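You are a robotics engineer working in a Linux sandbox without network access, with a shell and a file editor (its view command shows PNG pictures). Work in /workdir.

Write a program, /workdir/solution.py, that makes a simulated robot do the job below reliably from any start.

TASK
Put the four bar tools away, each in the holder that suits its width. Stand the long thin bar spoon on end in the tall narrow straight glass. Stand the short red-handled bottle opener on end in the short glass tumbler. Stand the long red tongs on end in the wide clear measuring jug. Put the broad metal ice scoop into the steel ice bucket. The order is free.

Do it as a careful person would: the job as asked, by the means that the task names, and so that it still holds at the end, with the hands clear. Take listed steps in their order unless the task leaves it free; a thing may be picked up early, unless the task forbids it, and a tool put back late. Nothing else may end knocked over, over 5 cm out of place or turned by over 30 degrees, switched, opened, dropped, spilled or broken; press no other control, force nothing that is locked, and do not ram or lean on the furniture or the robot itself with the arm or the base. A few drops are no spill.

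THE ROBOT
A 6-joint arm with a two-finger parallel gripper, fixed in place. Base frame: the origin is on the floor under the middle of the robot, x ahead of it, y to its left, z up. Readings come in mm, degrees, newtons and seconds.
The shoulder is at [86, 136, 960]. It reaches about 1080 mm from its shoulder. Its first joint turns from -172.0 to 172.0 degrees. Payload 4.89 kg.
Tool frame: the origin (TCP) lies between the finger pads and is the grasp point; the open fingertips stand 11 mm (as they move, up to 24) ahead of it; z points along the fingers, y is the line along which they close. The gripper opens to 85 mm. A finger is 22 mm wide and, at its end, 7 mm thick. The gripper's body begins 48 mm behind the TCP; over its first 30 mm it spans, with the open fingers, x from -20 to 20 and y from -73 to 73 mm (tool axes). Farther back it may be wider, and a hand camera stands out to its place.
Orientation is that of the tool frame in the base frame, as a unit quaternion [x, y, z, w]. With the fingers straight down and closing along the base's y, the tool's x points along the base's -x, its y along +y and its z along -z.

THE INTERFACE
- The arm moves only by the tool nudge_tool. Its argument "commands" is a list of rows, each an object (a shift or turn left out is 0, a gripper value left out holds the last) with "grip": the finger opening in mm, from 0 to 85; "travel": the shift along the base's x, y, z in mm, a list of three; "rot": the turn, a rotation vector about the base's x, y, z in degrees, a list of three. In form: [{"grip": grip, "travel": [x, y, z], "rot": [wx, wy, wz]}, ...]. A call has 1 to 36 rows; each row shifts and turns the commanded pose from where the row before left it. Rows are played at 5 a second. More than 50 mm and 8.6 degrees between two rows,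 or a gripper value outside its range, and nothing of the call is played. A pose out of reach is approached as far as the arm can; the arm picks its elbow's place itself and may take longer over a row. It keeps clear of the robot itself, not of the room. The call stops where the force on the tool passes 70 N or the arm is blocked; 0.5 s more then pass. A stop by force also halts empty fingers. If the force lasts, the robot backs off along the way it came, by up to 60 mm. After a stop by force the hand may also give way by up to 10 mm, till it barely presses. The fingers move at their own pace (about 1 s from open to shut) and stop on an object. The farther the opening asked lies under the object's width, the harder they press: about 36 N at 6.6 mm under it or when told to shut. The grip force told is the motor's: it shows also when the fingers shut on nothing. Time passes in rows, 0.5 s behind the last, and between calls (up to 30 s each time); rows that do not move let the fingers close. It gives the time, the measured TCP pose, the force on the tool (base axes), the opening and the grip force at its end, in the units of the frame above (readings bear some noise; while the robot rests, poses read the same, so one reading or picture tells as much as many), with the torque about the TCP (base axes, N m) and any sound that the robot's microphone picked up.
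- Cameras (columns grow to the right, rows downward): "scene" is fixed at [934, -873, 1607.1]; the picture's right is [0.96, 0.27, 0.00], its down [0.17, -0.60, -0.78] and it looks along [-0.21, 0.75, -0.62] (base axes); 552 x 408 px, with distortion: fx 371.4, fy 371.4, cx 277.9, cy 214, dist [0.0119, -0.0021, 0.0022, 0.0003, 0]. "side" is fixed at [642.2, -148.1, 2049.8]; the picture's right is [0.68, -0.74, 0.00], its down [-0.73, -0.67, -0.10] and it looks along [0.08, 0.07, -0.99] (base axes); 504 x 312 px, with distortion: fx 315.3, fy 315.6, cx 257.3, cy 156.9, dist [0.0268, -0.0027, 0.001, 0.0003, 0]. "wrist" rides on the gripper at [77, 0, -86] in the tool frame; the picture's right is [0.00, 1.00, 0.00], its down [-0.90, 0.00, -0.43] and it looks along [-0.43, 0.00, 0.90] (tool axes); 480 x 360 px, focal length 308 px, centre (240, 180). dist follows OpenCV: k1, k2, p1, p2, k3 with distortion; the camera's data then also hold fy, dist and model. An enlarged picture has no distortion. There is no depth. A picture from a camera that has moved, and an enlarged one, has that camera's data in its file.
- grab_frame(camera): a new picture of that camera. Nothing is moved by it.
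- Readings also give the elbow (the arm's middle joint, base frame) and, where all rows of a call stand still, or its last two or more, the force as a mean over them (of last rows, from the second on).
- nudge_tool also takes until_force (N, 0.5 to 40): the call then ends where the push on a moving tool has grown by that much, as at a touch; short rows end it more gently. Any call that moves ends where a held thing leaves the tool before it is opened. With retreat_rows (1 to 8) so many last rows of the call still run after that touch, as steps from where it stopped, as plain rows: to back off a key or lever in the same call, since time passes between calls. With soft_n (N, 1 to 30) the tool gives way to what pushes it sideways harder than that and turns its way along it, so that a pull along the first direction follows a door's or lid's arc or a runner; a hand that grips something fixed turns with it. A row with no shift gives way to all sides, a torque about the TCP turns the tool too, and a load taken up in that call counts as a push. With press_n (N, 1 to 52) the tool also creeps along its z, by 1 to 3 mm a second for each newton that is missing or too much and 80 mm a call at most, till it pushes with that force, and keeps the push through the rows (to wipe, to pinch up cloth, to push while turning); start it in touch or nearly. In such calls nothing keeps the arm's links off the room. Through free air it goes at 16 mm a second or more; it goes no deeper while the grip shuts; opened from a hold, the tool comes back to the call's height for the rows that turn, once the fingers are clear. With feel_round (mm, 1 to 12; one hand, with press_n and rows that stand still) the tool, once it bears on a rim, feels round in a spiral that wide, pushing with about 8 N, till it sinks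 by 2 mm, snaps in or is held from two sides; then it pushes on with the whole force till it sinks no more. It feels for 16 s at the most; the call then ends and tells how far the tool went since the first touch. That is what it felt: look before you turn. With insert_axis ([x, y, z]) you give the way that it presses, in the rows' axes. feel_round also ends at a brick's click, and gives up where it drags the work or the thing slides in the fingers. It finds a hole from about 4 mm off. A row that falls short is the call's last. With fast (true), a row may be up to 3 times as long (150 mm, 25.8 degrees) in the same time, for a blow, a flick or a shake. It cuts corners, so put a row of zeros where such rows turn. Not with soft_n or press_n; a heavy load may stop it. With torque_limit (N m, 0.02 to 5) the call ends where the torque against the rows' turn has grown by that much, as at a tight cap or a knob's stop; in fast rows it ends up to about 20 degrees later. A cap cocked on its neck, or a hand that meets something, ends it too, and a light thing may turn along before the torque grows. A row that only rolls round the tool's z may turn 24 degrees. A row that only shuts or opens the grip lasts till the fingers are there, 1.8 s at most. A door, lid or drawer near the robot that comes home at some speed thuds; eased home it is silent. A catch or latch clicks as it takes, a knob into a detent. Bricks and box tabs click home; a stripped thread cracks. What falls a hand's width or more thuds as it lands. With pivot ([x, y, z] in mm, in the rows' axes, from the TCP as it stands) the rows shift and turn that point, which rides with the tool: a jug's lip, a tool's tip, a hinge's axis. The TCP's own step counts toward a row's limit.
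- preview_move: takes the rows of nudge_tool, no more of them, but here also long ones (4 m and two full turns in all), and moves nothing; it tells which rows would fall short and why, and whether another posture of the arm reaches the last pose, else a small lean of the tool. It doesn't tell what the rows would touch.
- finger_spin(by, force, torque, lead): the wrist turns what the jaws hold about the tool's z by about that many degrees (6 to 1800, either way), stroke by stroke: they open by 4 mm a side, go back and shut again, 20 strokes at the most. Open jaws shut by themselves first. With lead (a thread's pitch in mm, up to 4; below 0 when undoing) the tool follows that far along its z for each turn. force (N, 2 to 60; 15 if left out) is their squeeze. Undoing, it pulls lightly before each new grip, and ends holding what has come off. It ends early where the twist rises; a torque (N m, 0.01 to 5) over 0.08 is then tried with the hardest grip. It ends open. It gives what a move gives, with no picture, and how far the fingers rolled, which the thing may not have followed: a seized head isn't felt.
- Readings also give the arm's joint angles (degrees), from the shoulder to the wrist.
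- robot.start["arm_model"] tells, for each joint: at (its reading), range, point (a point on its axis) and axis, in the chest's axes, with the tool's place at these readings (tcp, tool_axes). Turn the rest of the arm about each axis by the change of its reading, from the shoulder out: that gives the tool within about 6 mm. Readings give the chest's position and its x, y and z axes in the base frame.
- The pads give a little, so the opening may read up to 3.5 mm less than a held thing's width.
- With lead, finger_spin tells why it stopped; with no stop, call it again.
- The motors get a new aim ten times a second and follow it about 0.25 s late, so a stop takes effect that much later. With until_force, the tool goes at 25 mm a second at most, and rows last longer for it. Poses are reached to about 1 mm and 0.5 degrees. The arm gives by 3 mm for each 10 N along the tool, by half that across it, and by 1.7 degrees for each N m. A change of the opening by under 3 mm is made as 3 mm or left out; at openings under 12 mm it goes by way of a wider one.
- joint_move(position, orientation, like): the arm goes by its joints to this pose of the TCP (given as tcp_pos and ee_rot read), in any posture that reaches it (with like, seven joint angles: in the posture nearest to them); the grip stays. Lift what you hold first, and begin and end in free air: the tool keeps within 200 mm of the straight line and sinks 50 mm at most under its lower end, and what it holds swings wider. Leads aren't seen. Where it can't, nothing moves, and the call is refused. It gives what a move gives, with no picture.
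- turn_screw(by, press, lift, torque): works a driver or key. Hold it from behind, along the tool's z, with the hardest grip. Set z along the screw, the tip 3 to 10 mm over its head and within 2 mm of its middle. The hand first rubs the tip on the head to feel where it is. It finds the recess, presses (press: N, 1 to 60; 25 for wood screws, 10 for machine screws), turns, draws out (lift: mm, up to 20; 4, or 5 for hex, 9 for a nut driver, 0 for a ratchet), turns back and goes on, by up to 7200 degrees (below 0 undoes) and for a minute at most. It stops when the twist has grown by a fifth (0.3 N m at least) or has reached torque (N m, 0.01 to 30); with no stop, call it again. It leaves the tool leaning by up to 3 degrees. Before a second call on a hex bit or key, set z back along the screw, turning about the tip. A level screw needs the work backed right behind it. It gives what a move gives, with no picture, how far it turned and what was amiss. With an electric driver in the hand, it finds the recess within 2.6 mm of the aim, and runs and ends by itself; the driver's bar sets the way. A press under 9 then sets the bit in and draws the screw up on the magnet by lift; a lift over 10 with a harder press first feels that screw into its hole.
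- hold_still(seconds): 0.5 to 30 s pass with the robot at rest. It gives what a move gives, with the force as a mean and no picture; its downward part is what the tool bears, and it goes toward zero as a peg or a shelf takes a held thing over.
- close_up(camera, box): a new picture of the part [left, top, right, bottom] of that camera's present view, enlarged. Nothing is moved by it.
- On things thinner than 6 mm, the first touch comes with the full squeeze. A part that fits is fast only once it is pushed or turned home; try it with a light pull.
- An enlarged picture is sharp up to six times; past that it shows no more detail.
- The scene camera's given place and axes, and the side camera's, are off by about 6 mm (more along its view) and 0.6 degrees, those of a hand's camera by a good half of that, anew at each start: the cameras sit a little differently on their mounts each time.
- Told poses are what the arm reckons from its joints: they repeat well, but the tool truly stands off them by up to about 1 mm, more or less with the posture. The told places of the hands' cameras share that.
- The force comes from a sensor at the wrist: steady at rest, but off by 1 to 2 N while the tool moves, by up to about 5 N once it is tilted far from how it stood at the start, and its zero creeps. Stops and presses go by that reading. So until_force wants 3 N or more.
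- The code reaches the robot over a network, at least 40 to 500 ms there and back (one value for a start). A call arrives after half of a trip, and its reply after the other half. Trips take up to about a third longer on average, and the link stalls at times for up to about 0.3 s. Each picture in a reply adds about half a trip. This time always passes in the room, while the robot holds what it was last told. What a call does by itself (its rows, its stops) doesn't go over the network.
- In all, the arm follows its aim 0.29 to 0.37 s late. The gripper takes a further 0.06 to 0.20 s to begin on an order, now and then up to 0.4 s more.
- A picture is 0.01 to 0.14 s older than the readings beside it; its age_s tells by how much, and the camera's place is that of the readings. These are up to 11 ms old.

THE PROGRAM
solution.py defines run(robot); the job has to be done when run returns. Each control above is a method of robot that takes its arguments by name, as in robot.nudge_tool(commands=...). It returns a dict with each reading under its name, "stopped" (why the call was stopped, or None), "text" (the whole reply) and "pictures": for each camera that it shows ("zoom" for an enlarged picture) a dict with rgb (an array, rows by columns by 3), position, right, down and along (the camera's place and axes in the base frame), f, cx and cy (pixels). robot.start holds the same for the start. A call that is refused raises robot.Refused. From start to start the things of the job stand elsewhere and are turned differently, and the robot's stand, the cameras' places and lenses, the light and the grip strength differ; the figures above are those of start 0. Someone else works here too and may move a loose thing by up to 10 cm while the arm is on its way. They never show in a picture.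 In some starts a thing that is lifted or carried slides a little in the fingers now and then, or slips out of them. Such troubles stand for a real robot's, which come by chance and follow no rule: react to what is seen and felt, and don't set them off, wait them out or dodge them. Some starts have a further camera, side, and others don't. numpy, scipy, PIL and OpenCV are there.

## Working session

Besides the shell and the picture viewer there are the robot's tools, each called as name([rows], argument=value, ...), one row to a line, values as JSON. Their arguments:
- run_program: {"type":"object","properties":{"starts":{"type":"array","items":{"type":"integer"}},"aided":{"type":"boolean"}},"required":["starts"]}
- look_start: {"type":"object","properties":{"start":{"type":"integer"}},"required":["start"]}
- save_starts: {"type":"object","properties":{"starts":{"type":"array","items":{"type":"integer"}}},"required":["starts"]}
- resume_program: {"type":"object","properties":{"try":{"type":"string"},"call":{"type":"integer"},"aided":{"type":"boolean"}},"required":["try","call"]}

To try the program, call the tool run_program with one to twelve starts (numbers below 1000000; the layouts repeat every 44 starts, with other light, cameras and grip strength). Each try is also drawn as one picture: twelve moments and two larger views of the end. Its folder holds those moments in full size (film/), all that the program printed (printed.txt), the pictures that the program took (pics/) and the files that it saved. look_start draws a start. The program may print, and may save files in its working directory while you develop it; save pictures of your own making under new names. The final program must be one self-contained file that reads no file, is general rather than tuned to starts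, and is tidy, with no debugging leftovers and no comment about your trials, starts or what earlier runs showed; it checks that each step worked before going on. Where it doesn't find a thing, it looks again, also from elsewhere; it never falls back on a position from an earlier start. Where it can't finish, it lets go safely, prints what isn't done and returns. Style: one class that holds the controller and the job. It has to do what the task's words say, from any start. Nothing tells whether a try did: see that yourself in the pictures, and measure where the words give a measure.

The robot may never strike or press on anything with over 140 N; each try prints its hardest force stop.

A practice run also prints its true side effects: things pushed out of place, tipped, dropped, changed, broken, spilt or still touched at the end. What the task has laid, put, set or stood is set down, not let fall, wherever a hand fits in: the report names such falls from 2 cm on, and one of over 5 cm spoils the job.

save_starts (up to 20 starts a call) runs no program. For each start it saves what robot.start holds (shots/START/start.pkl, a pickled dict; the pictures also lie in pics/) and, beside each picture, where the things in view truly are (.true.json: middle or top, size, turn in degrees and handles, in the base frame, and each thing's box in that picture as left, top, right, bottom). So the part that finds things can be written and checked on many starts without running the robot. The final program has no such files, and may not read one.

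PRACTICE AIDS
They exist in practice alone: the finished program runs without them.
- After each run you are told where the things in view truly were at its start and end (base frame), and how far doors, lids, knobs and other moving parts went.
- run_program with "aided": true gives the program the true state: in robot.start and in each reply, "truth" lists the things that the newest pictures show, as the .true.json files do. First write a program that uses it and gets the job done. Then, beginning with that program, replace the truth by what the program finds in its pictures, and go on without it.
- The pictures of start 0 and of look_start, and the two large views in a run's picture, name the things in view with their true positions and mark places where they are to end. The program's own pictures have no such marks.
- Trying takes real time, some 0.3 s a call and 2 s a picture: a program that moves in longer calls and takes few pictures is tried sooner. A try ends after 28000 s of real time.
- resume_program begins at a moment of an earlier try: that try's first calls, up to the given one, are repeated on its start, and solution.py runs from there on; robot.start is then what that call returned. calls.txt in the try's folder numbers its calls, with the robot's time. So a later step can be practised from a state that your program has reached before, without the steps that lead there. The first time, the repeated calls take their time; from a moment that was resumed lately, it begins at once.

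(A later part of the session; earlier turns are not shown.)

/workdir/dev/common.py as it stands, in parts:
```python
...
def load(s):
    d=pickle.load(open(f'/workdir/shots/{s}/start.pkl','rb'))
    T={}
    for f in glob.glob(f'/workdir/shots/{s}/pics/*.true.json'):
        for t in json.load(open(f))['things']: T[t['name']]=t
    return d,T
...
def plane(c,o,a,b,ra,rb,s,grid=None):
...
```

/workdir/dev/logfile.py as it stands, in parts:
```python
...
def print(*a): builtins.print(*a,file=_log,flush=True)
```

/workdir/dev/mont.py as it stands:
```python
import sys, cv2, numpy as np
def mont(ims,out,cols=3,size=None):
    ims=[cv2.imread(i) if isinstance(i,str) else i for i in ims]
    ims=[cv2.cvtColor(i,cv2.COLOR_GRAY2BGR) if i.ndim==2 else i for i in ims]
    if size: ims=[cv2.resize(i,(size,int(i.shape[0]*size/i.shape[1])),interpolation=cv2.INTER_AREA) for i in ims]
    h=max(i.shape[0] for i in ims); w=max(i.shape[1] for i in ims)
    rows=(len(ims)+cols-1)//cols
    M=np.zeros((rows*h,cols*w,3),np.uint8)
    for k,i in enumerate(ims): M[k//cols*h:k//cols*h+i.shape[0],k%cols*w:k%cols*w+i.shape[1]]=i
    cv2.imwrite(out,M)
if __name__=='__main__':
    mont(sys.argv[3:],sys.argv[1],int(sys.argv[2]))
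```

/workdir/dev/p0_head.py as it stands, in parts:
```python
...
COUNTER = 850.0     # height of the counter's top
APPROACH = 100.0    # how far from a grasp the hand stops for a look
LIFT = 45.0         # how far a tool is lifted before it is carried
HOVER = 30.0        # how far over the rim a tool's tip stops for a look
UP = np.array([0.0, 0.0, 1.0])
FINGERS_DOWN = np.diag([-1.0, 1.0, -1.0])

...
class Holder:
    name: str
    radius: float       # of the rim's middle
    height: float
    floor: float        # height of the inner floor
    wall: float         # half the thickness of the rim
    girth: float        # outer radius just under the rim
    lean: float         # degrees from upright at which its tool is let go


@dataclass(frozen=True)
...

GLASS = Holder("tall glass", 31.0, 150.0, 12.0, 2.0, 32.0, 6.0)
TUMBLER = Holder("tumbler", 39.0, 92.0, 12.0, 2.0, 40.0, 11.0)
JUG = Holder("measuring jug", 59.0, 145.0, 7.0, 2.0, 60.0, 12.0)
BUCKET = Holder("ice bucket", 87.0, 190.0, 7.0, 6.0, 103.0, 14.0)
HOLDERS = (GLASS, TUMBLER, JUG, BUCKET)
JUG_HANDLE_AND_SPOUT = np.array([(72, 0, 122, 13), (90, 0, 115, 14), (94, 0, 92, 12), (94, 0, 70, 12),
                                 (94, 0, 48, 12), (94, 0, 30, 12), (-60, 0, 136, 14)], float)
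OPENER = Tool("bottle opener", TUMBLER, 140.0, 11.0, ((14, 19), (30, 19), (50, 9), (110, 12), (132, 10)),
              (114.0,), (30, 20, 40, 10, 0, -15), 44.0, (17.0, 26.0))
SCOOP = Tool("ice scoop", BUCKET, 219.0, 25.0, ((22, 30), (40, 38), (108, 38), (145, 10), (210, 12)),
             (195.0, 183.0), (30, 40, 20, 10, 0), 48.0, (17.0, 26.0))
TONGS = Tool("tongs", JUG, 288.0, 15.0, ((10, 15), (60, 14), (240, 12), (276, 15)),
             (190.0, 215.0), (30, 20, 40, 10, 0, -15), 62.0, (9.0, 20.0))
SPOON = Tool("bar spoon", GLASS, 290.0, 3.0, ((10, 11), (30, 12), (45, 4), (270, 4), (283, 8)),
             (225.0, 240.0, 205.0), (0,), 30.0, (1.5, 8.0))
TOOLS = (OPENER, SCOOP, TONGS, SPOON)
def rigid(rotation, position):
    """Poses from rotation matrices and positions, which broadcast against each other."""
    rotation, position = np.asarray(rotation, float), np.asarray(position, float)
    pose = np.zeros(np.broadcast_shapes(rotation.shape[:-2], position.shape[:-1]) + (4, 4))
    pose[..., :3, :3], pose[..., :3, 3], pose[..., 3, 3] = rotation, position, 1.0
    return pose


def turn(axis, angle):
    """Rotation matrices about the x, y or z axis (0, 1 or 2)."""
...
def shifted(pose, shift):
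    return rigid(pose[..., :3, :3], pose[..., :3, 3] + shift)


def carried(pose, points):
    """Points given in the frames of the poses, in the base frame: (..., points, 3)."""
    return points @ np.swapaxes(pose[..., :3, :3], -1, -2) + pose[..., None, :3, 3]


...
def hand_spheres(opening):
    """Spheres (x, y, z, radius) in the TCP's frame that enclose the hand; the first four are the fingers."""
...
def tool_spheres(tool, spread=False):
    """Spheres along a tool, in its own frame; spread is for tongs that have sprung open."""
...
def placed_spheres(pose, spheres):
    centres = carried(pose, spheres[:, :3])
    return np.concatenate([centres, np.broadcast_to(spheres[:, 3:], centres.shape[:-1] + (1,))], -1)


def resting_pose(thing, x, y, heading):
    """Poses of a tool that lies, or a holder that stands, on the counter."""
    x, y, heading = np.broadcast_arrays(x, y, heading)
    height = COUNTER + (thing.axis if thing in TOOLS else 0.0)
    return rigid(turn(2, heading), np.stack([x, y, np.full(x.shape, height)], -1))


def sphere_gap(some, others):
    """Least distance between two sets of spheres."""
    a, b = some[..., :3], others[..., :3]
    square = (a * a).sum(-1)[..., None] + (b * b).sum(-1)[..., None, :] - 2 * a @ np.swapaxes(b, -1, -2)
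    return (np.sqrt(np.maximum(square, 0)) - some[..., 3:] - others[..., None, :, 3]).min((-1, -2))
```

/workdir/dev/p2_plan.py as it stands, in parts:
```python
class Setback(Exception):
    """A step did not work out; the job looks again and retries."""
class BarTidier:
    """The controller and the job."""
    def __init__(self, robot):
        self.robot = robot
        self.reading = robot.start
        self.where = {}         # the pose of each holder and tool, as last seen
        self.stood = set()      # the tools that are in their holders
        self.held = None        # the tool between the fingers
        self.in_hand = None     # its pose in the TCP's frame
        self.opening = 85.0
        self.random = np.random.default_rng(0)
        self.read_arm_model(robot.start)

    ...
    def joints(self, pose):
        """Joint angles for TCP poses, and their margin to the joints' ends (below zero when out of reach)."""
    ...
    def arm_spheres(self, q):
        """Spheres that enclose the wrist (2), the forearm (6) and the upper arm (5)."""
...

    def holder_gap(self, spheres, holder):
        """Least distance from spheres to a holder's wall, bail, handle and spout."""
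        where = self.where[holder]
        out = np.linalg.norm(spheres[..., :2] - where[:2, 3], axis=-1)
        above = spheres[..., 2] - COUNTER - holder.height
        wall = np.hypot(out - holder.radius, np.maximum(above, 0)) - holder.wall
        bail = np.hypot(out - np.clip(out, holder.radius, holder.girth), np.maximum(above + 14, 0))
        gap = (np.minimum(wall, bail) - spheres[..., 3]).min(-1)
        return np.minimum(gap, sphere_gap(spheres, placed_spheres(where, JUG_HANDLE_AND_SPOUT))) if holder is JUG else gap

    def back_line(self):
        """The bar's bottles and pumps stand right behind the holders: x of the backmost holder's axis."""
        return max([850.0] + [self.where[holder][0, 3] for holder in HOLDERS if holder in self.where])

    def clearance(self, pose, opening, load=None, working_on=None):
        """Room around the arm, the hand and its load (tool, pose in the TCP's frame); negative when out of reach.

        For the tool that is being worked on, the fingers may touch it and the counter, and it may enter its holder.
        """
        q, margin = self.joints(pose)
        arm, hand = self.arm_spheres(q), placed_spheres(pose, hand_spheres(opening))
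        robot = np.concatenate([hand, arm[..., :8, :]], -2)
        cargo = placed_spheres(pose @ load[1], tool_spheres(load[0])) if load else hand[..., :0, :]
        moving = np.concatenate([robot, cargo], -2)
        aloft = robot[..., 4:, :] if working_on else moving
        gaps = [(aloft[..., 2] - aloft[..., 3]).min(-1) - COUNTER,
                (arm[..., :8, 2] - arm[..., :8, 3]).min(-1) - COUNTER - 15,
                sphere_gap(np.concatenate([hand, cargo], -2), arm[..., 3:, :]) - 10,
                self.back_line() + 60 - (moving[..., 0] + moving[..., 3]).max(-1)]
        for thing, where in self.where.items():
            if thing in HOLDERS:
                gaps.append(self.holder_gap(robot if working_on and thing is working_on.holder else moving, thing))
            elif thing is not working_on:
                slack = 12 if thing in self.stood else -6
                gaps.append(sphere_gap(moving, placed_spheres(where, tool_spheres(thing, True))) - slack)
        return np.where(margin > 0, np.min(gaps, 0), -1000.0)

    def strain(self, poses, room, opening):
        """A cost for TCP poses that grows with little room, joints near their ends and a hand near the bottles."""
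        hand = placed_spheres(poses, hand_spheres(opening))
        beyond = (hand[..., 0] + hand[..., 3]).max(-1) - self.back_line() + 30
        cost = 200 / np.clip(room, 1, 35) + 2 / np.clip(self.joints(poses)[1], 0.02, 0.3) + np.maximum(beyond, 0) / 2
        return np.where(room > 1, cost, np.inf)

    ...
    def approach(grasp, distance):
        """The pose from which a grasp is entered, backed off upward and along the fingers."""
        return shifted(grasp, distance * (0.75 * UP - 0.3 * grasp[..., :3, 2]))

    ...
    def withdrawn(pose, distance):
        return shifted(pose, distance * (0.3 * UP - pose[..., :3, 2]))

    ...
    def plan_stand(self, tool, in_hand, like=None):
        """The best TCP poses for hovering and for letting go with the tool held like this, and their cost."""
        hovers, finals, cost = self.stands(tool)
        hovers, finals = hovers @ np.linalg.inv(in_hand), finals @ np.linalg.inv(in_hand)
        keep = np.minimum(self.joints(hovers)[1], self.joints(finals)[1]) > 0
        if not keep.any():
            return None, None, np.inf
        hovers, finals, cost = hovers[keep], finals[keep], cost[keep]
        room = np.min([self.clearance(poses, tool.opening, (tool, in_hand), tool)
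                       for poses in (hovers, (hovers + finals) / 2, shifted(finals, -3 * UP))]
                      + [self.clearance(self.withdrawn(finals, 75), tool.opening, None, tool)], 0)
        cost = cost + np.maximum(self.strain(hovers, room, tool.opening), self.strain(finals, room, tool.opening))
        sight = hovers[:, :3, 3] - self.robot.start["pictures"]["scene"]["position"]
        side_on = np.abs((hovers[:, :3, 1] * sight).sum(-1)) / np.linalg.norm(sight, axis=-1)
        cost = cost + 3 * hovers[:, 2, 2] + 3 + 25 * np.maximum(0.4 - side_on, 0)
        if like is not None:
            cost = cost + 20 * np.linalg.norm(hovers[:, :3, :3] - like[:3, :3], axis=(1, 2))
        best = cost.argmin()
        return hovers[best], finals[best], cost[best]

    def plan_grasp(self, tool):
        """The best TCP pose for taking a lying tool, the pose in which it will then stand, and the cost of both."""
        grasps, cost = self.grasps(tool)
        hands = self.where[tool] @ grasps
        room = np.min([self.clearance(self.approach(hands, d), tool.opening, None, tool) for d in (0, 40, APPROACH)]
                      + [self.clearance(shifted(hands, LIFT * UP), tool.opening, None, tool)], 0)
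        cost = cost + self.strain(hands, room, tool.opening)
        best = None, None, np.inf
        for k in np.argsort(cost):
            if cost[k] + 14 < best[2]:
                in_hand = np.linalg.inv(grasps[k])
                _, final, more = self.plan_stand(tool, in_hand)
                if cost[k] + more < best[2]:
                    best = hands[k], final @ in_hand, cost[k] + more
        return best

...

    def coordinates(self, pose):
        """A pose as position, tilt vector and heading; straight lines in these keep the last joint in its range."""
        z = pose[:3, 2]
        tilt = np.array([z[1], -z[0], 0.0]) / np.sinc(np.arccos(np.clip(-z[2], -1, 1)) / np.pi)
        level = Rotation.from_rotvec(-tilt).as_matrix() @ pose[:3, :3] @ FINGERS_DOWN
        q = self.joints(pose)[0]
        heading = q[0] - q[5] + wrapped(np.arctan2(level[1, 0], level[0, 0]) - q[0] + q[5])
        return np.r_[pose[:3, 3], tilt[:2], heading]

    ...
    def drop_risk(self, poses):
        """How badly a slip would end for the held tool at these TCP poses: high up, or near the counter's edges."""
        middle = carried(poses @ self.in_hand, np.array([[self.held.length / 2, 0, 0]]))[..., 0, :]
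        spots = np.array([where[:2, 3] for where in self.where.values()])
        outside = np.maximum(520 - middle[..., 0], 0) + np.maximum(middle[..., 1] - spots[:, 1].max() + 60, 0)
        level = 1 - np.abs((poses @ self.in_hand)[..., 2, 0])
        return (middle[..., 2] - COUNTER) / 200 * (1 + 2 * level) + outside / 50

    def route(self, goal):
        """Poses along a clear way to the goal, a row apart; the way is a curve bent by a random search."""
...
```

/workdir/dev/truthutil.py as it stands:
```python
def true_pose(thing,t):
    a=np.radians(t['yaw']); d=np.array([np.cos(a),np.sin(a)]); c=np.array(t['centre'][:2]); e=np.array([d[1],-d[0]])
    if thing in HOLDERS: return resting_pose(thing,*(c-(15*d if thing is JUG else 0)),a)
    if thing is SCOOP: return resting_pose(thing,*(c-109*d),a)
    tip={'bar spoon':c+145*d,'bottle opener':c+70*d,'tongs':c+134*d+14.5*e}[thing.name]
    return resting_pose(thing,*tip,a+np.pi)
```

View /workdir/start0/pics/000_scene.png

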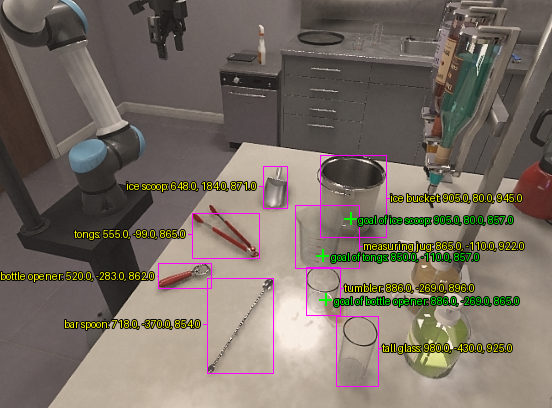

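View /workdir/start0/pics/000_wrist.png

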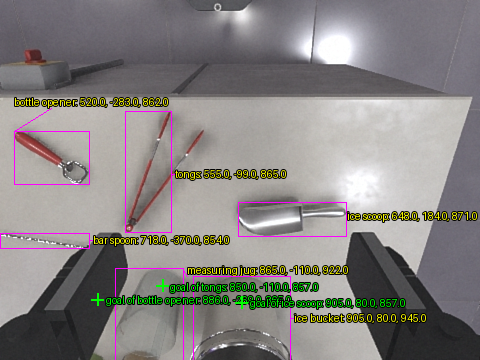

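```bash
cd /workdir/dev; cat > t.py <<'E'
import sys,time
from common import *
exec(open('p0_head.py').read()+open('p2_plan.py').read()+open('truthutil.py').read())
class R: pass
ims=[]
for s in (10,32,42,21,23,3):
    d,T=load(s); r=R(); r.start=d; b=BarTidier(r)
    b.where={t:true_pose(t,T[t.name]) for t in TOOLS+HOLDERS}
    t={23:SPOON,3:OPENER}.get(s,SCOOP)
    grasps,cost=b.grasps(t); hands=b.where[t]@grasps
    room = np.min([b.clearance(b.approach(hands, dd), t.opening, None, t) for dd in (0, 40, APPROACH)],0)
    st=[b.plan_stand(t,np.linalg.inv(g))[2] for g in grasps]
    print(s,t.name,'back',b.back_line(),np.round(b.where[t.holder][:2,3]));print(' room',np.round(room).astype(int).tolist()); print(' stand',np.round(np.minimum(st,999)).astype(int).tolist())
    im=plane(d['pictures']['side'],[0,0,850],[1,0,0],[0,1,0],(300,1300),(-700,600),0.33,200)[::-1]
    ims.append(im)
cv2.imwrite('../view/a.png',np.vstack([np.hstack(ims[:3]),np.hstack(ims[3:])]))
E
python3 t.py
```

```text
10 ice scoop back 1044.0022845726542 [857. 475.]
 room [-17, -1000, -1000, -1000, 14, -19, 32, -4, 37, 14, -8, -1000, -1000, -1000, 26, -7, 38, 8, 37, 26]
 stand [71, 48, 33, 38, 999, 55, 999, 999, 999, 999, 999, 70, 85, 44, 999, 999, 999, 999, 999, 999]
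32 ice scoop back 1020.0 [983. 329.]
 room [-1000, -1000, -1000, -1000, 37, 30, 38, 38, 37, 37, 28, -1000, -1000, -1000, 37, 37, 38, 38, 37, 37]
 stand [71, 85, 33, 51, 999, 999, 999, 999, 999, 999, 999, 999, 109, 128, 999, 999, 999, 999, 999, 999]
42 ice scoop back 998.0 [998. 259.]
 room [-1000, -1000, -1000, -1000, 37, 37, 38, 38, 37, 37, 35, 35, -1000, -1000, 37, 37, 38, 38, 37, 37]
 stand [85, 111, 47, 61, 999, 999, 999, 999, 999, 999, 999, 999, 124, 138, 999, 999, 999, 999, 999, 999]
21 ice scoop back 1022.0 [844. 419.]
 room [2, -1000, -27, -1000, 34, -1000, 38, -1000, 37, -1000, 11, -1000, -24, -1000, 37, -1000, 38, -1000, 37, -1000]
 stand [71, 41, 33, 24, 999, 43, 999, 999, 999, 999, 999, 32, 83, 28, 999, 116, 999, 999, 999, 999]
23 bar spoon back 921.8647450843758 [ 914. -368.]
 room [-15, -15, -12, -12, -15, -15]
 stand [23, 40, 22, 39, 31, 53]
3 bottle opener back 972.0 [ 972. -202.]
 room [-1000, -1000, -1000, -1000, -1000, -1000, 37, 37, 36, 36, 37, 37]
 stand [31, 39, 46, 50, 30, 36, 53, 62, 74, 80, 999, 999]
```

View /workdir/view/a.png

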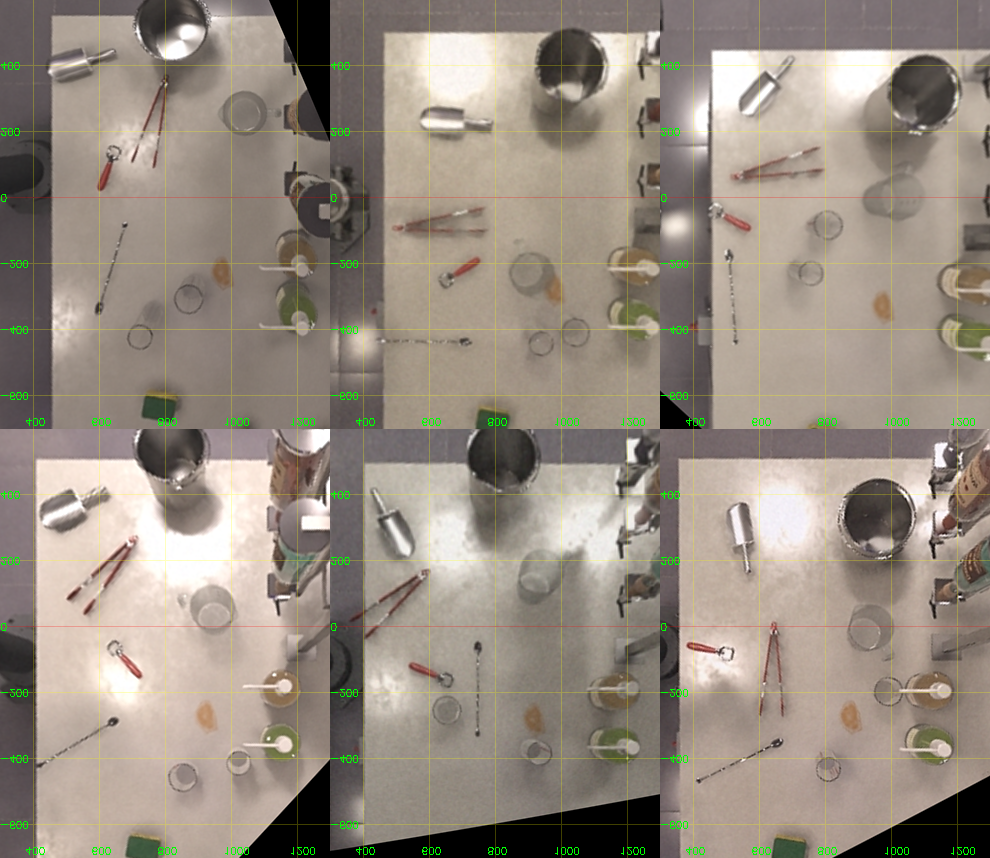

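```bash
cd /workdir/dev; python3 - <<'E'
import re
s=open('p0_head.py').read()
s=s.replace('''HOVER = 30.0        # how far over the rim a tool's tip stops for a look
''','''HOVER = 30.0        # how far over the rim a tool's tip stops for a look
RETREAT = 105.0     # how far the hand draws back from a tool that it has stood
''')
s=s.replace('''    lean: float         # degrees from upright at which its tool is let go
''','''    lean: float         # degrees from upright at which its tool is let go
    overhang: float     # how far that tool may come to lean out over the rim
''')
s=s.replace('32.0, 6.0)','32.0, 6.0, 55.0)').replace('40.0, 11.0)','40.0, 11.0, 15.0)').replace('60.0, 12.0)','60.0, 12.0, 15.0)').replace('103.0, 14.0)','103.0, 14.0, 0.0)')
s=s.replace('(114.0,), (30','(114.0, 90.0), (30').replace('(195.0, 183.0), (30, 40, 20, 10, 0)','(195.0, 183.0), (35, 42, 28, 20, 0, -20)').replace('(190.0, 215.0)','(190.0, 215.0, 150.0)').replace('(225.0, 240.0, 205.0)','(225.0, 240.0, 205.0, 170.0, 130.0, 90.0)')
s=s.replace('(30, 20, 40, 10, 0, -15)','(30, 20, 40, 10, 0, -20)')
open('p0_head.py','w').write(s)
s=open('p2_plan.py').read()
a=s.index('    def holder_gap'); b=s.index('    def strain')
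s=s[:a]+'''    def holder_gap(self, spheres, holder):
        """Least distance from spheres to a holder's wall, bail, handle and spout, and to a tool that stands in it."""
        where = self.where[holder]
        out = np.linalg.norm(spheres[..., :2] - where[:2, 3], axis=-1)
        above = spheres[..., 2] - COUNTER - holder.height
        wall = np.hypot(out - holder.radius, np.maximum(above, 0)) - holder.wall
        gap = np.minimum(wall, np.hypot(out - np.clip(out, holder.radius, holder.girth), np.maximum(above + 14, 0)))
        for tool in self.stood:
            if tool.holder is holder:
                top = holder.floor + tool.length - holder.height
                cone = holder.radius + holder.overhang * np.clip(above / top, 0, 1)
                gap = np.minimum(gap, np.maximum(out - cone, above - top))
        gap = (gap - spheres[..., 3]).min(-1)
        if holder is JUG:
            gap = np.minimum(gap, sphere_gap(spheres, placed_spheres(where, JUG_HANDLE_AND_SPOUT)))
        return gap

    def things_gap(self, spheres, but=()):
        """Least distance from spheres to the holders and the lying tools."""
        gaps = [np.full(spheres.shape[:-2], 500.0)]
        for thing, where in self.where.items():
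            if thing not in but:
                gaps.append(self.holder_gap(spheres, thing) if thing in HOLDERS
                            else sphere_gap(spheres, placed_spheres(where, tool_spheres(thing, True))) + 6)
        return np.min(gaps, 0)

    def back_line(self):
        """The bar's bottles and pumps stand right behind the holders: x of the backmost holder's axis."""
        return max([850.0] + [self.where[holder][0, 3] for holder in HOLDERS if holder in self.where])

    def clearance(self, pose, opening, load=None, working_on=None):
        """Room around the arm, the hand and its load (tool, pose in the TCP's frame); negative when out of reach.

        For the tool that is being worked on, the fingers may touch it and the counter, and it may enter its holder.
        """
        q, margin = self.joints(pose)
        arm, hand = self.arm_spheres(q), placed_spheres(pose, hand_spheres(opening))
        robot = np.concatenate([hand, arm[..., :8, :]], -2)
        cargo = placed_spheres(pose @ load[1], tool_spheres(load[0])) if load else hand[..., :0, :]
        moving = np.concatenate([robot, cargo], -2)
        aloft = robot[..., 4:, :] if working_on else moving
        gaps = [(aloft[..., 2] - aloft[..., 3]).min(-1) - COUNTER,
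                (arm[..., :8, 2] - arm[..., :8, 3]).min(-1) - COUNTER - 15,
                sphere_gap(np.concatenate([hand, cargo], -2), arm[..., 3:, :]) - 10,
                self.back_line() + 60 - (moving[..., 0] + moving[..., 3]).max(-1),
                self.things_gap(robot, [working_on])]
        if load:
            gaps.append(self.things_gap(cargo, [working_on, working_on.holder] if working_on else []))
        return np.where(margin > 0, np.min(gaps, 0), -1000.0)

'''+s[b:]
s=s.replace('''self.withdrawn(finals, 75)''','''self.withdrawn(finals, RETREAT)''')
a=s.index('    def plan_grasp'); b=s.index('    def coordinates')
s=s[:a]+'''    def grasp_strain(self, tool, hands):
        """The strain of going into these TCP poses on the counter, and of rising from them."""
        way = [self.approach(hands, distance) for distance in (0, 40, APPROACH)] + [shifted(hands, LIFT * UP)]
        return self.strain(hands, self.clearance(np.array(way), tool.opening, None, tool).min(0), tool.opening)

    def plan_grasp(self, tool, where):
        """The best TCP pose for taking a tool that lies there, and the cost of that and of then standing it."""
        grasps, cost = self.grasps(tool)
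        cost = cost + self.grasp_strain(tool, where @ grasps)
        best, least = None, np.inf
        for k in np.argsort(cost):
            if cost[k] + 18 < least:
                total = cost[k] + min(self.plan_stand(tool, np.linalg.inv(grasps[k]))[2], 120)
                if total < least:
                    best, least = where @ grasps[k], total
        return best, least

    def plan_parking(self):
        """A TCP pose that lays the held tool on a free spot among the things, and the cost of going on from there."""
        tool = self.held
        spots = np.array([middle(thing, where)[:2] for thing, where in self.where.items()] + [self.taken_from[:2]])
        x, y = (self.random.dirichlet(np.r_[np.full(len(spots) - 1, 0.25), 1.5], 600) @ spots).T
        heading = self.random.uniform(-np.pi, np.pi, len(x))
        wheres = resting_pose(tool, x - tool.length / 2 * np.cos(heading), y - tool.length / 2 * np.sin(heading), heading)
        hands = wheres @ np.linalg.inv(self.in_hand)
        room = self.things_gap(placed_spheres(wheres, tool_spheres(tool, True)))
        cost = np.where(room > 20, self.grasp_strain(tool, hands) + 300 / np.clip(room, 20, 60), np.inf)
        onward = np.min([self.grasp_strain(tool, wheres @ grasp) for grasp in self.grasps(tool)[0][:2]], 0)
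        best = np.argsort(cost + np.minimum(onward, 100))[:4]
        onward = [self.plan_grasp(tool, wheres[k])[1] if np.isfinite(cost[k]) else np.inf for k in best]
        k = best[np.argmin(cost[best] + np.minimum(onward, 500))]
        return (hands[k] if np.isfinite(cost[k]) else None), min(onward)

    def next_tool(self, tools):
        """The tool to put away next: the first one, unless another order is clearly easier."""
        def cost(tool):
            return min(self.plan_grasp(tool, self.where[tool])[1], 500)

        totals = []
        for tool in tools:
            own, lying = cost(tool), self.where.pop(tool)
            self.stood.add(tool)
            totals.append(own * (2 if own == 500 else 1) + sum(cost(t) for t in tools if t is not tool) + 6 * len(totals))
            self.stood.remove(tool)
            self.where[tool] = lying
        return tools[np.argmin(totals)]

'''+s[b:]
s=s.replace("middle = carried(poses @ self.in_hand, np.array([[self.held.length / 2, 0, 0]]))[..., 0, :]","centre = middle(self.held, poses @ self.in_hand)").replace("middle[...","centre[...")
s=s.replace("        self.opening = 85.0\n","        self.taken_from = None  # where its middle lay\n        self.opening = 85.0\n")
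open('p2_plan.py','w').write(s)
s=open('p0_head.py').read()
s=s.replace('''def sphere_gap''','''def middle(thing, pose):
    """The middle of a tool or holder at these poses."""
    local = [thing.length / 2, 0, 0] if thing in TOOLS else [0, 0, thing.height / 2]
    return carried(pose, np.array([local]))[..., 0, :]


def sphere_gap''')
open('p0_head.py','w').write(s)
E
cat > t_plan.py <<'E'
import sys,time
from common import load
exec(open('p0_head.py').read()+open('p2_plan.py').read()+open('truthutil.py').read())
class R: pass
def setpose(b,P): b.reading=dict(b.reading,tcp_pos=P[:3,3],ee_rot=Rotation.from_matrix(P[:3,:3]).as_quat())
import pickle; A=pickle.load(open('room.pkl','rb'))
for s in range(int(sys.argv[1]),int(sys.argv[2])):
    d,T=load(s); r=R(); r.start=d; b=BarTidier(r)
    b.where={t:true_pose(t,T[t.name]) for t in TOOLS+HOLDERS}
    out=[];t0=time.time(); todo=list(TOOLS); to=0; tr=0; n=0
    while todo and n<8:
        n+=1
        t1=time.time(); t=b.next_tool(todo); to+=time.time()-t1
        try:
            b.opening=t.opening
            g,c=b.plan_grasp(t,b.where[t])
            if g is None: raise Setback(t.name)
            ih=np.linalg.inv(g)@b.where[t]
            G=np.linalg.inv(ih); r1=b.clearance(g,t.opening,None,t)
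            t1=time.time()
            n1=len(b.route(b.approach(g,APPROACH))); setpose(b,shifted(g,LIFT*UP)); b.held=t;b.in_hand=ih; b.taken_from=middle(t,b.where.pop(t))
            hv,h,c=b.plan_stand(t,ih)
            if c>45:
                p,c2=b.plan_parking()
                if c2+10<c:
                    b.route(shifted(p,LIFT*UP)); b.held=None; b.where[t]=p@ih; setpose(b,b.approach(p,APPROACH)); out.append(f'RELAY {t.name[-5:]} {c:.0f}>{c2:.0f}'); continue
            if hv is None or not np.isfinite(c): raise Setback('stand '+t.name)
            w=b.route(hv); tr+=time.time()-t1
            hs=placed_spheres(np.concatenate([w,[h]]),hand_spheres(t.opening)); xm=(hs[...,0]+hs[...,3]).max()+A[s%44][0,2]
            out.append(f"{t.name[-3:]} a{np.degrees(np.arcsin(-G[0,2])):.0f}{'U' if G[0,0]<0 else 'L'} r{r1:.0f}/{b.clearance(h,t.opening,(t,ih),t):.0f} c{c:.0f}"+(f" X{xm:.0f}" if xm>1020 else ''))
            b.held=None; b.stood.add(t); setpose(b,b.withdrawn(h,RETREAT)); todo.remove(t)
        except Setback as e: out.append('FAIL '+str(e)); b.held=None; todo.remove(t)
    print(s,'|'.join(out),f'{to:.0f}s')
E
export OMP_NUM_THREADS=1; (python3 t_plan.py 0 22 > /tmp/a.txt &  python3 t_plan.py 22 44 > /tmp/b.txt; wait); cat /tmp/a.txt /tmp/b.txt; df -h /workdir | tail -1
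```

```text
0 ner a30U r34/17 c23|oop a42L r25/20 c25|ngs a30U r37/33 c15|oon a0U r35/32 c25 6s
1 ner a30U r34/17 c23|oop a42U r27/13 c30|ngs a30U r37/33 c15|oon a0U r35/41 c18 5s
2 ner a30L r34/14 c70 X1020|oop a42L r25/27 c21|ngs a30U r37/32 c15|oon a0U r35/33 c20 6s
3 RELAY pener 74>44|ner a30U r34/17 c31|oop a42U r30/13 c30|ngs a30U r37/32 c16|oon a0U r35/45 c18 9s
4 ner a30U r34/19 c20|oop a35L r33/15 c58|ngs a30U r37/33 c15|oon a0U r35/27 c19 3s
5 ner a30U r28/17 c23|oop a42U r30/13 c44|ngs a20U r18/32 c16|oon a0U r35/30 c21 5s
6 ner a0U r7/15 c34|oop a42U r30/13 c44|ngs a30U r37/33 c15|oon a0U r35/33 c19 4s
7 oop a42U r30/13 c30|ngs a10L r40/27 c21|oon a0U r35/23 c49|ner a30L r34/17 c23 7s
8 ner a30L r8/10 c62|oop a42L r25/27 c21|ngs a30U r37/33 c15|oon a0U r35/39 c19 5s
9 ner a30L r34/19 c23|oop a35L r18/19 c29|ngs a30U r37/33 c15|oon a0U r35/26 c34 6s
10 ner a30U r34/19 c23|RELAY scoop inf>45|oop a42U r30/13 c30|ngs a10U r21/36 c29|oon a0U r35/42 c18 6s
11 ner a10U r9/14 c60|oop a35L r33/20 c26|ngs a30U r37/31 c16|oon a0U r35/34 c20 5s
12 ner a30U r34/17 c23|oop a42U r30/13 c30|ngs a30U r34/33 c15|oon a0U r35/33 c28 4s
13 ner a30U r34/16 c37|oop a35L r33/15 c34|ngs a30U r37/33 c15|oon a0U r35/44 c18 6s
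14 ner a30U r33/17 c23|oop a42U r30/13 c36|ngs a30L r37/47 c23|oon a0U r35/27 c19 3s
15 ner a40U r30/16 c45|oop a42L r25/9 c42|ngs a10L r40/30 c19|oon a0U r35/34 c20 5s
16 ner a30U r34/17 c31|oop a28L r14/10 c37|ngs a30U r37/33 c15|oon a0U r35/43 c19 5s
17 ner a30U r34/17 c23|oop a42U r30/13 c46|ngs a30U r37/33 c15|oon a0U r35/24 c22 5s
18 RELAY pener 80>33|ner a30U r34/19 c21|oop a42U r30/13 c45|ngs a10L r40/30 c20|oon a0U r35/38 c19 6s
19 ner a30U r20/19 c21|oop a42U r30/13 c47|ngs a20L r40/35 c18|oon a-0L r33/16 c28 5s
20 ner a30L r34/19 c21|oop a42U r30/13 c30|ngs a10L r40/29 c23|oon a0U r35/21 c30 5s
21 ner a30U r34/17 c23|RELAY scoop inf>38|oop a35L r33/20 c26|ngs a20U r40/33 c16|oon a0U r35/32 c30 X1023 5s
22 oop a35L r33/20 c26|ngs a30U r37/33 c15|ner a20U r28/19 c24|oon a0U r35/22 c25 7s
23 ner a30L r34/17 c23|oop a42L r25/23 c24|ngs a30U r37/30 c16|RELAY spoon inf>40|oon a0U r35/18 c28 5s
24 ner a30U r34/19 c23|oop a35L r19/20 c26|ngs a30U r37/18 c20|oon a0U r35/38 c19 5s
25 ner a30U r34/19 c22|oop a35U r33/9 c65 X1055|ngs a10L r40/29 c25|oon a0U r35/23 c26 4s
26 ner a0U r7/15 c33|oop a42U r30/13 c30|ngs a30U r37/33 c15|oon a0U r35/36 c24 4s
27 ner a30U r28/17 c31|oop a42L r25/27 c21|ngs a30U r37/33 c15|oon a0U r35/32 c20 5s
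28 oop a42U r30/13 c44|ner a30U r34/19 c21|ngs a30U r37/33 c15|oon a0U r35/21 c41 3s
29 ner a30L r34/19 c24|oop a28L r35/14 c28|ngs a30U r37/32 c16|oon a0U r35/32 c18 4s
30 ner a30U r34/19 c20|oop a42U r28/13 c44|ngs a30U r37/35 c18|oon a0U r35/31 c19 5s
31 ner a-0L r36/17 c29|oop a42U r30/13 c39|ngs a30U r37/33 c16|oon a0U r35/17 c30 5s
32 ner a30U r13/11 c72|RELAY scoop inf>45|oop a42U r30/13 c31|ngs a30U r37/33 c16|oon a0U r35/37 c21 4s
33 oop a42U r27/13 c30|ner a30L r34/19 c23|ngs a30L r37/31 c18|oon a0U r35/26 c27 4s
34 ner a30U r34/19 c21|oop a42U r30/13 c36|ngs a30U r30/33 c15|oon a0U r35/22 c29 5s
35 ner a30U r17/17 c24|oop a35L r23/20 c26|ngs a10L r40/30 c22|oon a0U r27/28 c31 6s
36 ner a30U r34/22 c25|oop a42U r30/13 c30|ngs a30U r37/33 c15|oon a0U r35/36 c20 4s
37 ner a30L r34/17 c41|oop a35L r33/20 c26|ngs a30U r37/33 c16|oon a0U r35/34 c20 5s
38 ner a30U r29/17 c23|oop a42U r30/13 c44|ngs a20L r40/29 c22|oon a0U r35/36 c20 6s
39 ner a30U r17/19 c23|oop a35L r33/20 c26|ngs a30U r37/33 c15|oon a0U r35/32 c17 4s
40 ner a30U r34/19 c23|RELAY scoop inf>54|oop a42U r30/13 c39|ngs a30U r37/33 c15|oon a0U r35/25 c27 5s
41 ner a30U r34/17 c31|oop a42U r30/13 c30|ngs a30U r37/33 c15|oon a0U r35/32 c18 4s
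42 ner a30U r34/19 c23|RELAY scoop inf>59|oop a42U r30/13 c44|ngs a30L r37/31 c19|oon a0U r35/37 c18 3s
43 ner a10U r19/18 c25|oop a42U r30/13 c30|ngs a30U r37/33 c15|oon a0U r35/20 c39 7s
/dev/vda        252G  1.8G   80G   3% /
```

```bash
cd /workdir/dev; cat > t.py <<'E'
import sys,time
from common import *
exec(open('p0_head.py').read()+open('p2_plan.py').read()+open('truthutil.py').read())
class R: pass
d,T=load(0); r=R(); r.start=d; b=BarTidier(r); print(b.base)
w=d['pictures']['wrist']; print({k:v for k,v in w.items() if k!='rgb'})
camT=np.linalg.inv(b.pose)@rigid(np.array([w['right'],w['down'],w['along']]).T,w['position']); print(np.round(camT,3))
def pose(az,rad,z,tilt):
    az=np.radians(az); return rigid(turn(2,az)@turn(1,-np.radians(tilt))@FINGERS_DOWN,[b.base[0]+rad*np.cos(az),b.base[1]+rad*np.sin(az),z])
L=[{t:true_pose(t,load(s)[1][t.name]) for t in TOOLS+HOLDERS} for s in range(44)]
def pts(t,P):
    if t in TOOLS: return carried(P,np.c_[np.linspace(0,t.length,9),np.zeros(9),np.zeros(9)])
    a=np.arange(12)*np.pi/6; return carried(P,np.c_[t.radius*np.cos(a),t.radius*np.sin(a),np.full(12,t.height)])
for t in TOOLS+HOLDERS:
    m=np.array([middle(t,l[t]) for l in L]); print(t.name,m.min(0).round(),m.max(0).round())
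def test(S):
    P=[pose(*s) for s in S]; print([round(float(np.degrees(b.joints(p)[1]))) for p in P],[np.round(p[:2,3]).tolist() for p in P])
    for t in TOOLS+HOLDERS:
        c=[]
        for l in L:
            n=0
            for p in P:
                v=carried(np.linalg.inv(p@camT),pts(t,l[t])); u=240+308*v[:,0]/v[:,2]; y=180+308*v[:,1]/v[:,2]
                ok=(v[:,2]>0)&(u>2)&(u<478)&(y>2)&(y<358)&~((y>228)&(np.abs(u-240)>108))
                n+=ok.mean()>.85
            c.append(n)
        print('  ',t.name,np.bincount(c))
test([(a,470,1280,0) for a in(-50,-12,26)]+[(a,700,1300,17) for a in(26,-12,-50)])
test([(a,480,1290,-8) for a in(15,-15,-45)]+[(a,700,1250,5) for a in(-52,-30,-8,14)])
test([(a,460,1290,-5) for a in(10,-20,-50)]+[(a,680,1260,8) for a in(-52,-30,-8,14)])
E
python3 t.py
```

```text
[ 6.0e+01 -1.0e-01  9.6e+02]
{'position': array([ 304.1,   76.3, 1415.3]), 'right': array([ 6.e-04,  1.e+00, -1.e-04]), 'down': array([ 9.034e-01, -4.000e-04,  4.289e-01]), 'along': array([ 4.289e-01, -3.000e-04, -9.034e-01]), 'f': 307.9, 'cx': 240.0, 'cy': 180.0, 'age_s': 0.089}
[[-1.00e-03 -9.03e-01 -4.29e-01  7.67e+01]
 [ 1.00e+00 -0.00e+00 -0.00e+00  3.00e-01]
 [ 0.00e+00 -4.29e-01  9.03e-01 -8.61e+01]
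 [ 0.00e+00  0.00e+00  0.00e+00  1.00e+00]]
bottle opener [ 408. -471.  861.] [862.  88. 861.]
ice scoop [380. -89. 875.] [746. 463. 875.]
tongs [ 411. -317.  865.] [777. 266. 865.]
bar spoon [ 371. -795.  853.] [814. -91. 853.]
tall glass [ 542. -648.  925.] [1032.  -70.  925.]
tumbler [ 450. -685.  896.] [ 1.025e+03 -1.000e+00  8.960e+02]
measuring jug [ 727. -372.  922.] [1094.  249.  922.]
ice bucket [709. -21. 945.] [1014.  475.  945.]
[33, 58, 58, 34, 34, 34] [[362.0, -360.0], [520.0, -98.0], [482.0, 206.0], [689.0, 307.0], [745.0, -146.0], [510.0, -536.0]]
   bottle opener [ 3  6 35]
   ice scoop [ 3 34  7]
   tongs [ 3 18 23]
   bar spoon [ 3 17 23  1]
   tall glass [ 3 33  8]
   tumbler [ 1 16 27]
   measuring jug [ 7 28  9]
   ice bucket [ 6 38]
[49, 49, 40, 27, 27, 27, 27] [[524.0, 124.0], [524.0, -124.0], [399.0, -340.0], [491.0, -552.0], [666.0, -350.0], [753.0, -98.0], [739.0, 169.0]]
   bottle opener [ 0  1 16 25  2]
   ice scoop [ 5 33  6]
   tongs [ 1  5 30  8]
   bar spoon [ 1 11 20 10  2]
   tall glass [ 7 28  6  3]
   tumbler [ 2 17 16  9]
   measuring jug [ 8 22 13  1]
   ice bucket [37  7]
[55, 55, 34, 35, 35, 35, 35] [[513.0, 80.0], [492.0, -157.0], [356.0, -352.0], [479.0, -536.0], [649.0, -340.0], [733.0, -95.0], [720.0, 164.0]]
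   bottle opener [ 0  1 19 22  2]
   ice scoop [ 3 38  3]
   tongs [ 1 10 27  6]
   bar spoon [ 0 12 18 11  3]
   tall glass [ 4 24  9  7]
   tumbler [ 1  8 23 12]
   measuring jug [ 4 24 12  4]
   ice bucket [36  8]
```

```bash
cd /workdir/dev; sed -i '/^test(/d; /^w=d/s/; print.*//; s/; print(np.round(camT,3))//; /^for t in TOOLS+HOLDERS:$/,+1d' t.py; cat >> t.py <<'E'
test([(a,470,1340,-3) for a in(32,5,-22,-50)]+[(a,680,1340,22) for a in(-52,-32,-12,8,28)])
test([(a,450,1350,0) for a in(35,7,-21,-50)]+[(a,660,1370,20) for a in(-55,-35,-15,5,25)])
test([(a,500,1340,-3) for a in(40,17,-6,-29,-52)]+[(a,700,1350,22) for a in(-55,-35,-15,5,25)])
E
python3 t.py
```

```text
[ 6.0e+01 -1.0e-01  9.6e+02]
[43, 43, 43, 34, 35, 37, 37, 37, 37] [[459.0, 249.0], [528.0, 41.0], [496.0, -176.0], [362.0, -360.0], [479.0, -536.0], [637.0, -360.0], [725.0, -141.0], [733.0, 95.0], [660.0, 319.0]]
   bottle opener [ 1  0  8 33  2]
   ice scoop [ 2  5 34  3]
   tongs [ 1  2 19 22]
   bar spoon [ 0  5 32  7]
   tall glass [ 0  5 21 18]
   tumbler [ 0  4 13 23  4]
   measuring jug [ 1  4 19 20]
   ice bucket [ 0 15 29]
[47, 47, 47, 33, 30, 30, 30, 30, 30] [[429.0, 258.0], [507.0, 55.0], [480.0, -161.0], [349.0, -345.0], [439.0, -541.0], [601.0, -379.0], [698.0, -171.0], [717.0, 57.0], [658.0, 279.0]]
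   bottle opener [ 1  0 11 29  3]
   ice scoop [ 2  1 37  4]
   tongs [ 1  2 21 20]
   bar spoon [ 0  3 33  8]
   tall glass [ 0  0 17 26  1]
   tumbler [ 0  0 11 18 13  2]
   measuring jug [ 0  4 12 25  3]
   ice bucket [ 1 15 27  1]
[38, 38, 38, 38, 33, 29, 29, 29, 29, 29] [[443.0, 321.0], [538.0, 146.0], [557.0, -52.0], [497.0, -243.0], [368.0, -394.0], [462.0, -574.0], [633.0, -402.0], [736.0, -181.0], [757.0, 61.0], [694.0, 296.0]]
   bottle opener [ 2  0  6 25 11]
   ice scoop [ 2  1 24 17]
   tongs [ 2  2 12 22  6]
   bar spoon [ 0  4 17 21  2]
   tall glass [ 0  2 14 28]
   tumbler [ 0  3  5 30  6]
   measuring jug [ 1 10 14 19]
   ice bucket [ 1 25 17  1]
```

```bash
cd /workdir/dev; sed -i '/^test(/d' t.py; cat >> t.py <<'E'
test([(a,470,1340,-14) for a in(35,5,-25,-55)]+[(a,560,1350,6) for a in(-60,-36,-12,12,36)]+[(a,700,1350,26) for a in(26,8,-10,-28,-46)])
test([(a,470,1340,-12) for a in(38,14,-10,-34,-58)]+[(a,640,1370,17) for a in(-58,-40,-22,-4,14,32)])
E
python3 t.py
```

```text
[ 6.0e+01 -1.0e-01  9.6e+02]
[31, 31, 31, 30, 25, 35, 35, 35, 35, 36, 36, 36, 36, 36] [[445.0, 269.0], [528.0, 41.0], [486.0, -199.0], [330.0, -385.0], [340.0, -485.0], [513.0, -329.0], [608.0, -117.0], [608.0, 116.0], [513.0, 329.0], [689.0, 307.0], [753.0, 97.0], [749.0, -122.0], [678.0, -329.0], [546.0, -504.0]]
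   bottle opener [ 0  0  0 14 16 12  2]
   ice scoop [ 0  0  8 19 16  1]
   tongs [ 0  0  7 27  8  2]
   bar spoon [ 0  1  3 17 17  6]
   tall glass [ 0  0  6 25 11  2]
   tumbler [ 0  0  1 26 13  4]
   measuring jug [ 0  0 15 27  2]
   ice bucket [ 0 15 24  5]
[33, 33, 33, 33, 27, 28, 29, 29, 29, 29, 29] [[430.0, 289.0], [516.0, 114.0], [523.0, -82.0], [450.0, -263.0], [309.0, -399.0], [399.0, -543.0], [550.0, -411.0], [653.0, -240.0], [698.0, -45.0], [681.0, 155.0], [603.0, 339.0]]
   bottle opener [ 0  1  1  9 28  5]
   ice scoop [ 0  4 18 20  2]
   tongs [ 0  2  3 25 14]
   bar spoon [ 0  8  7 28  1]
   tall glass [ 0  1  9 32  2]
   tumbler [ 0  4  7 28  5]
   measuring jug [ 0  4 19 19  2]
   ice bucket [ 0  2 41  1]
```

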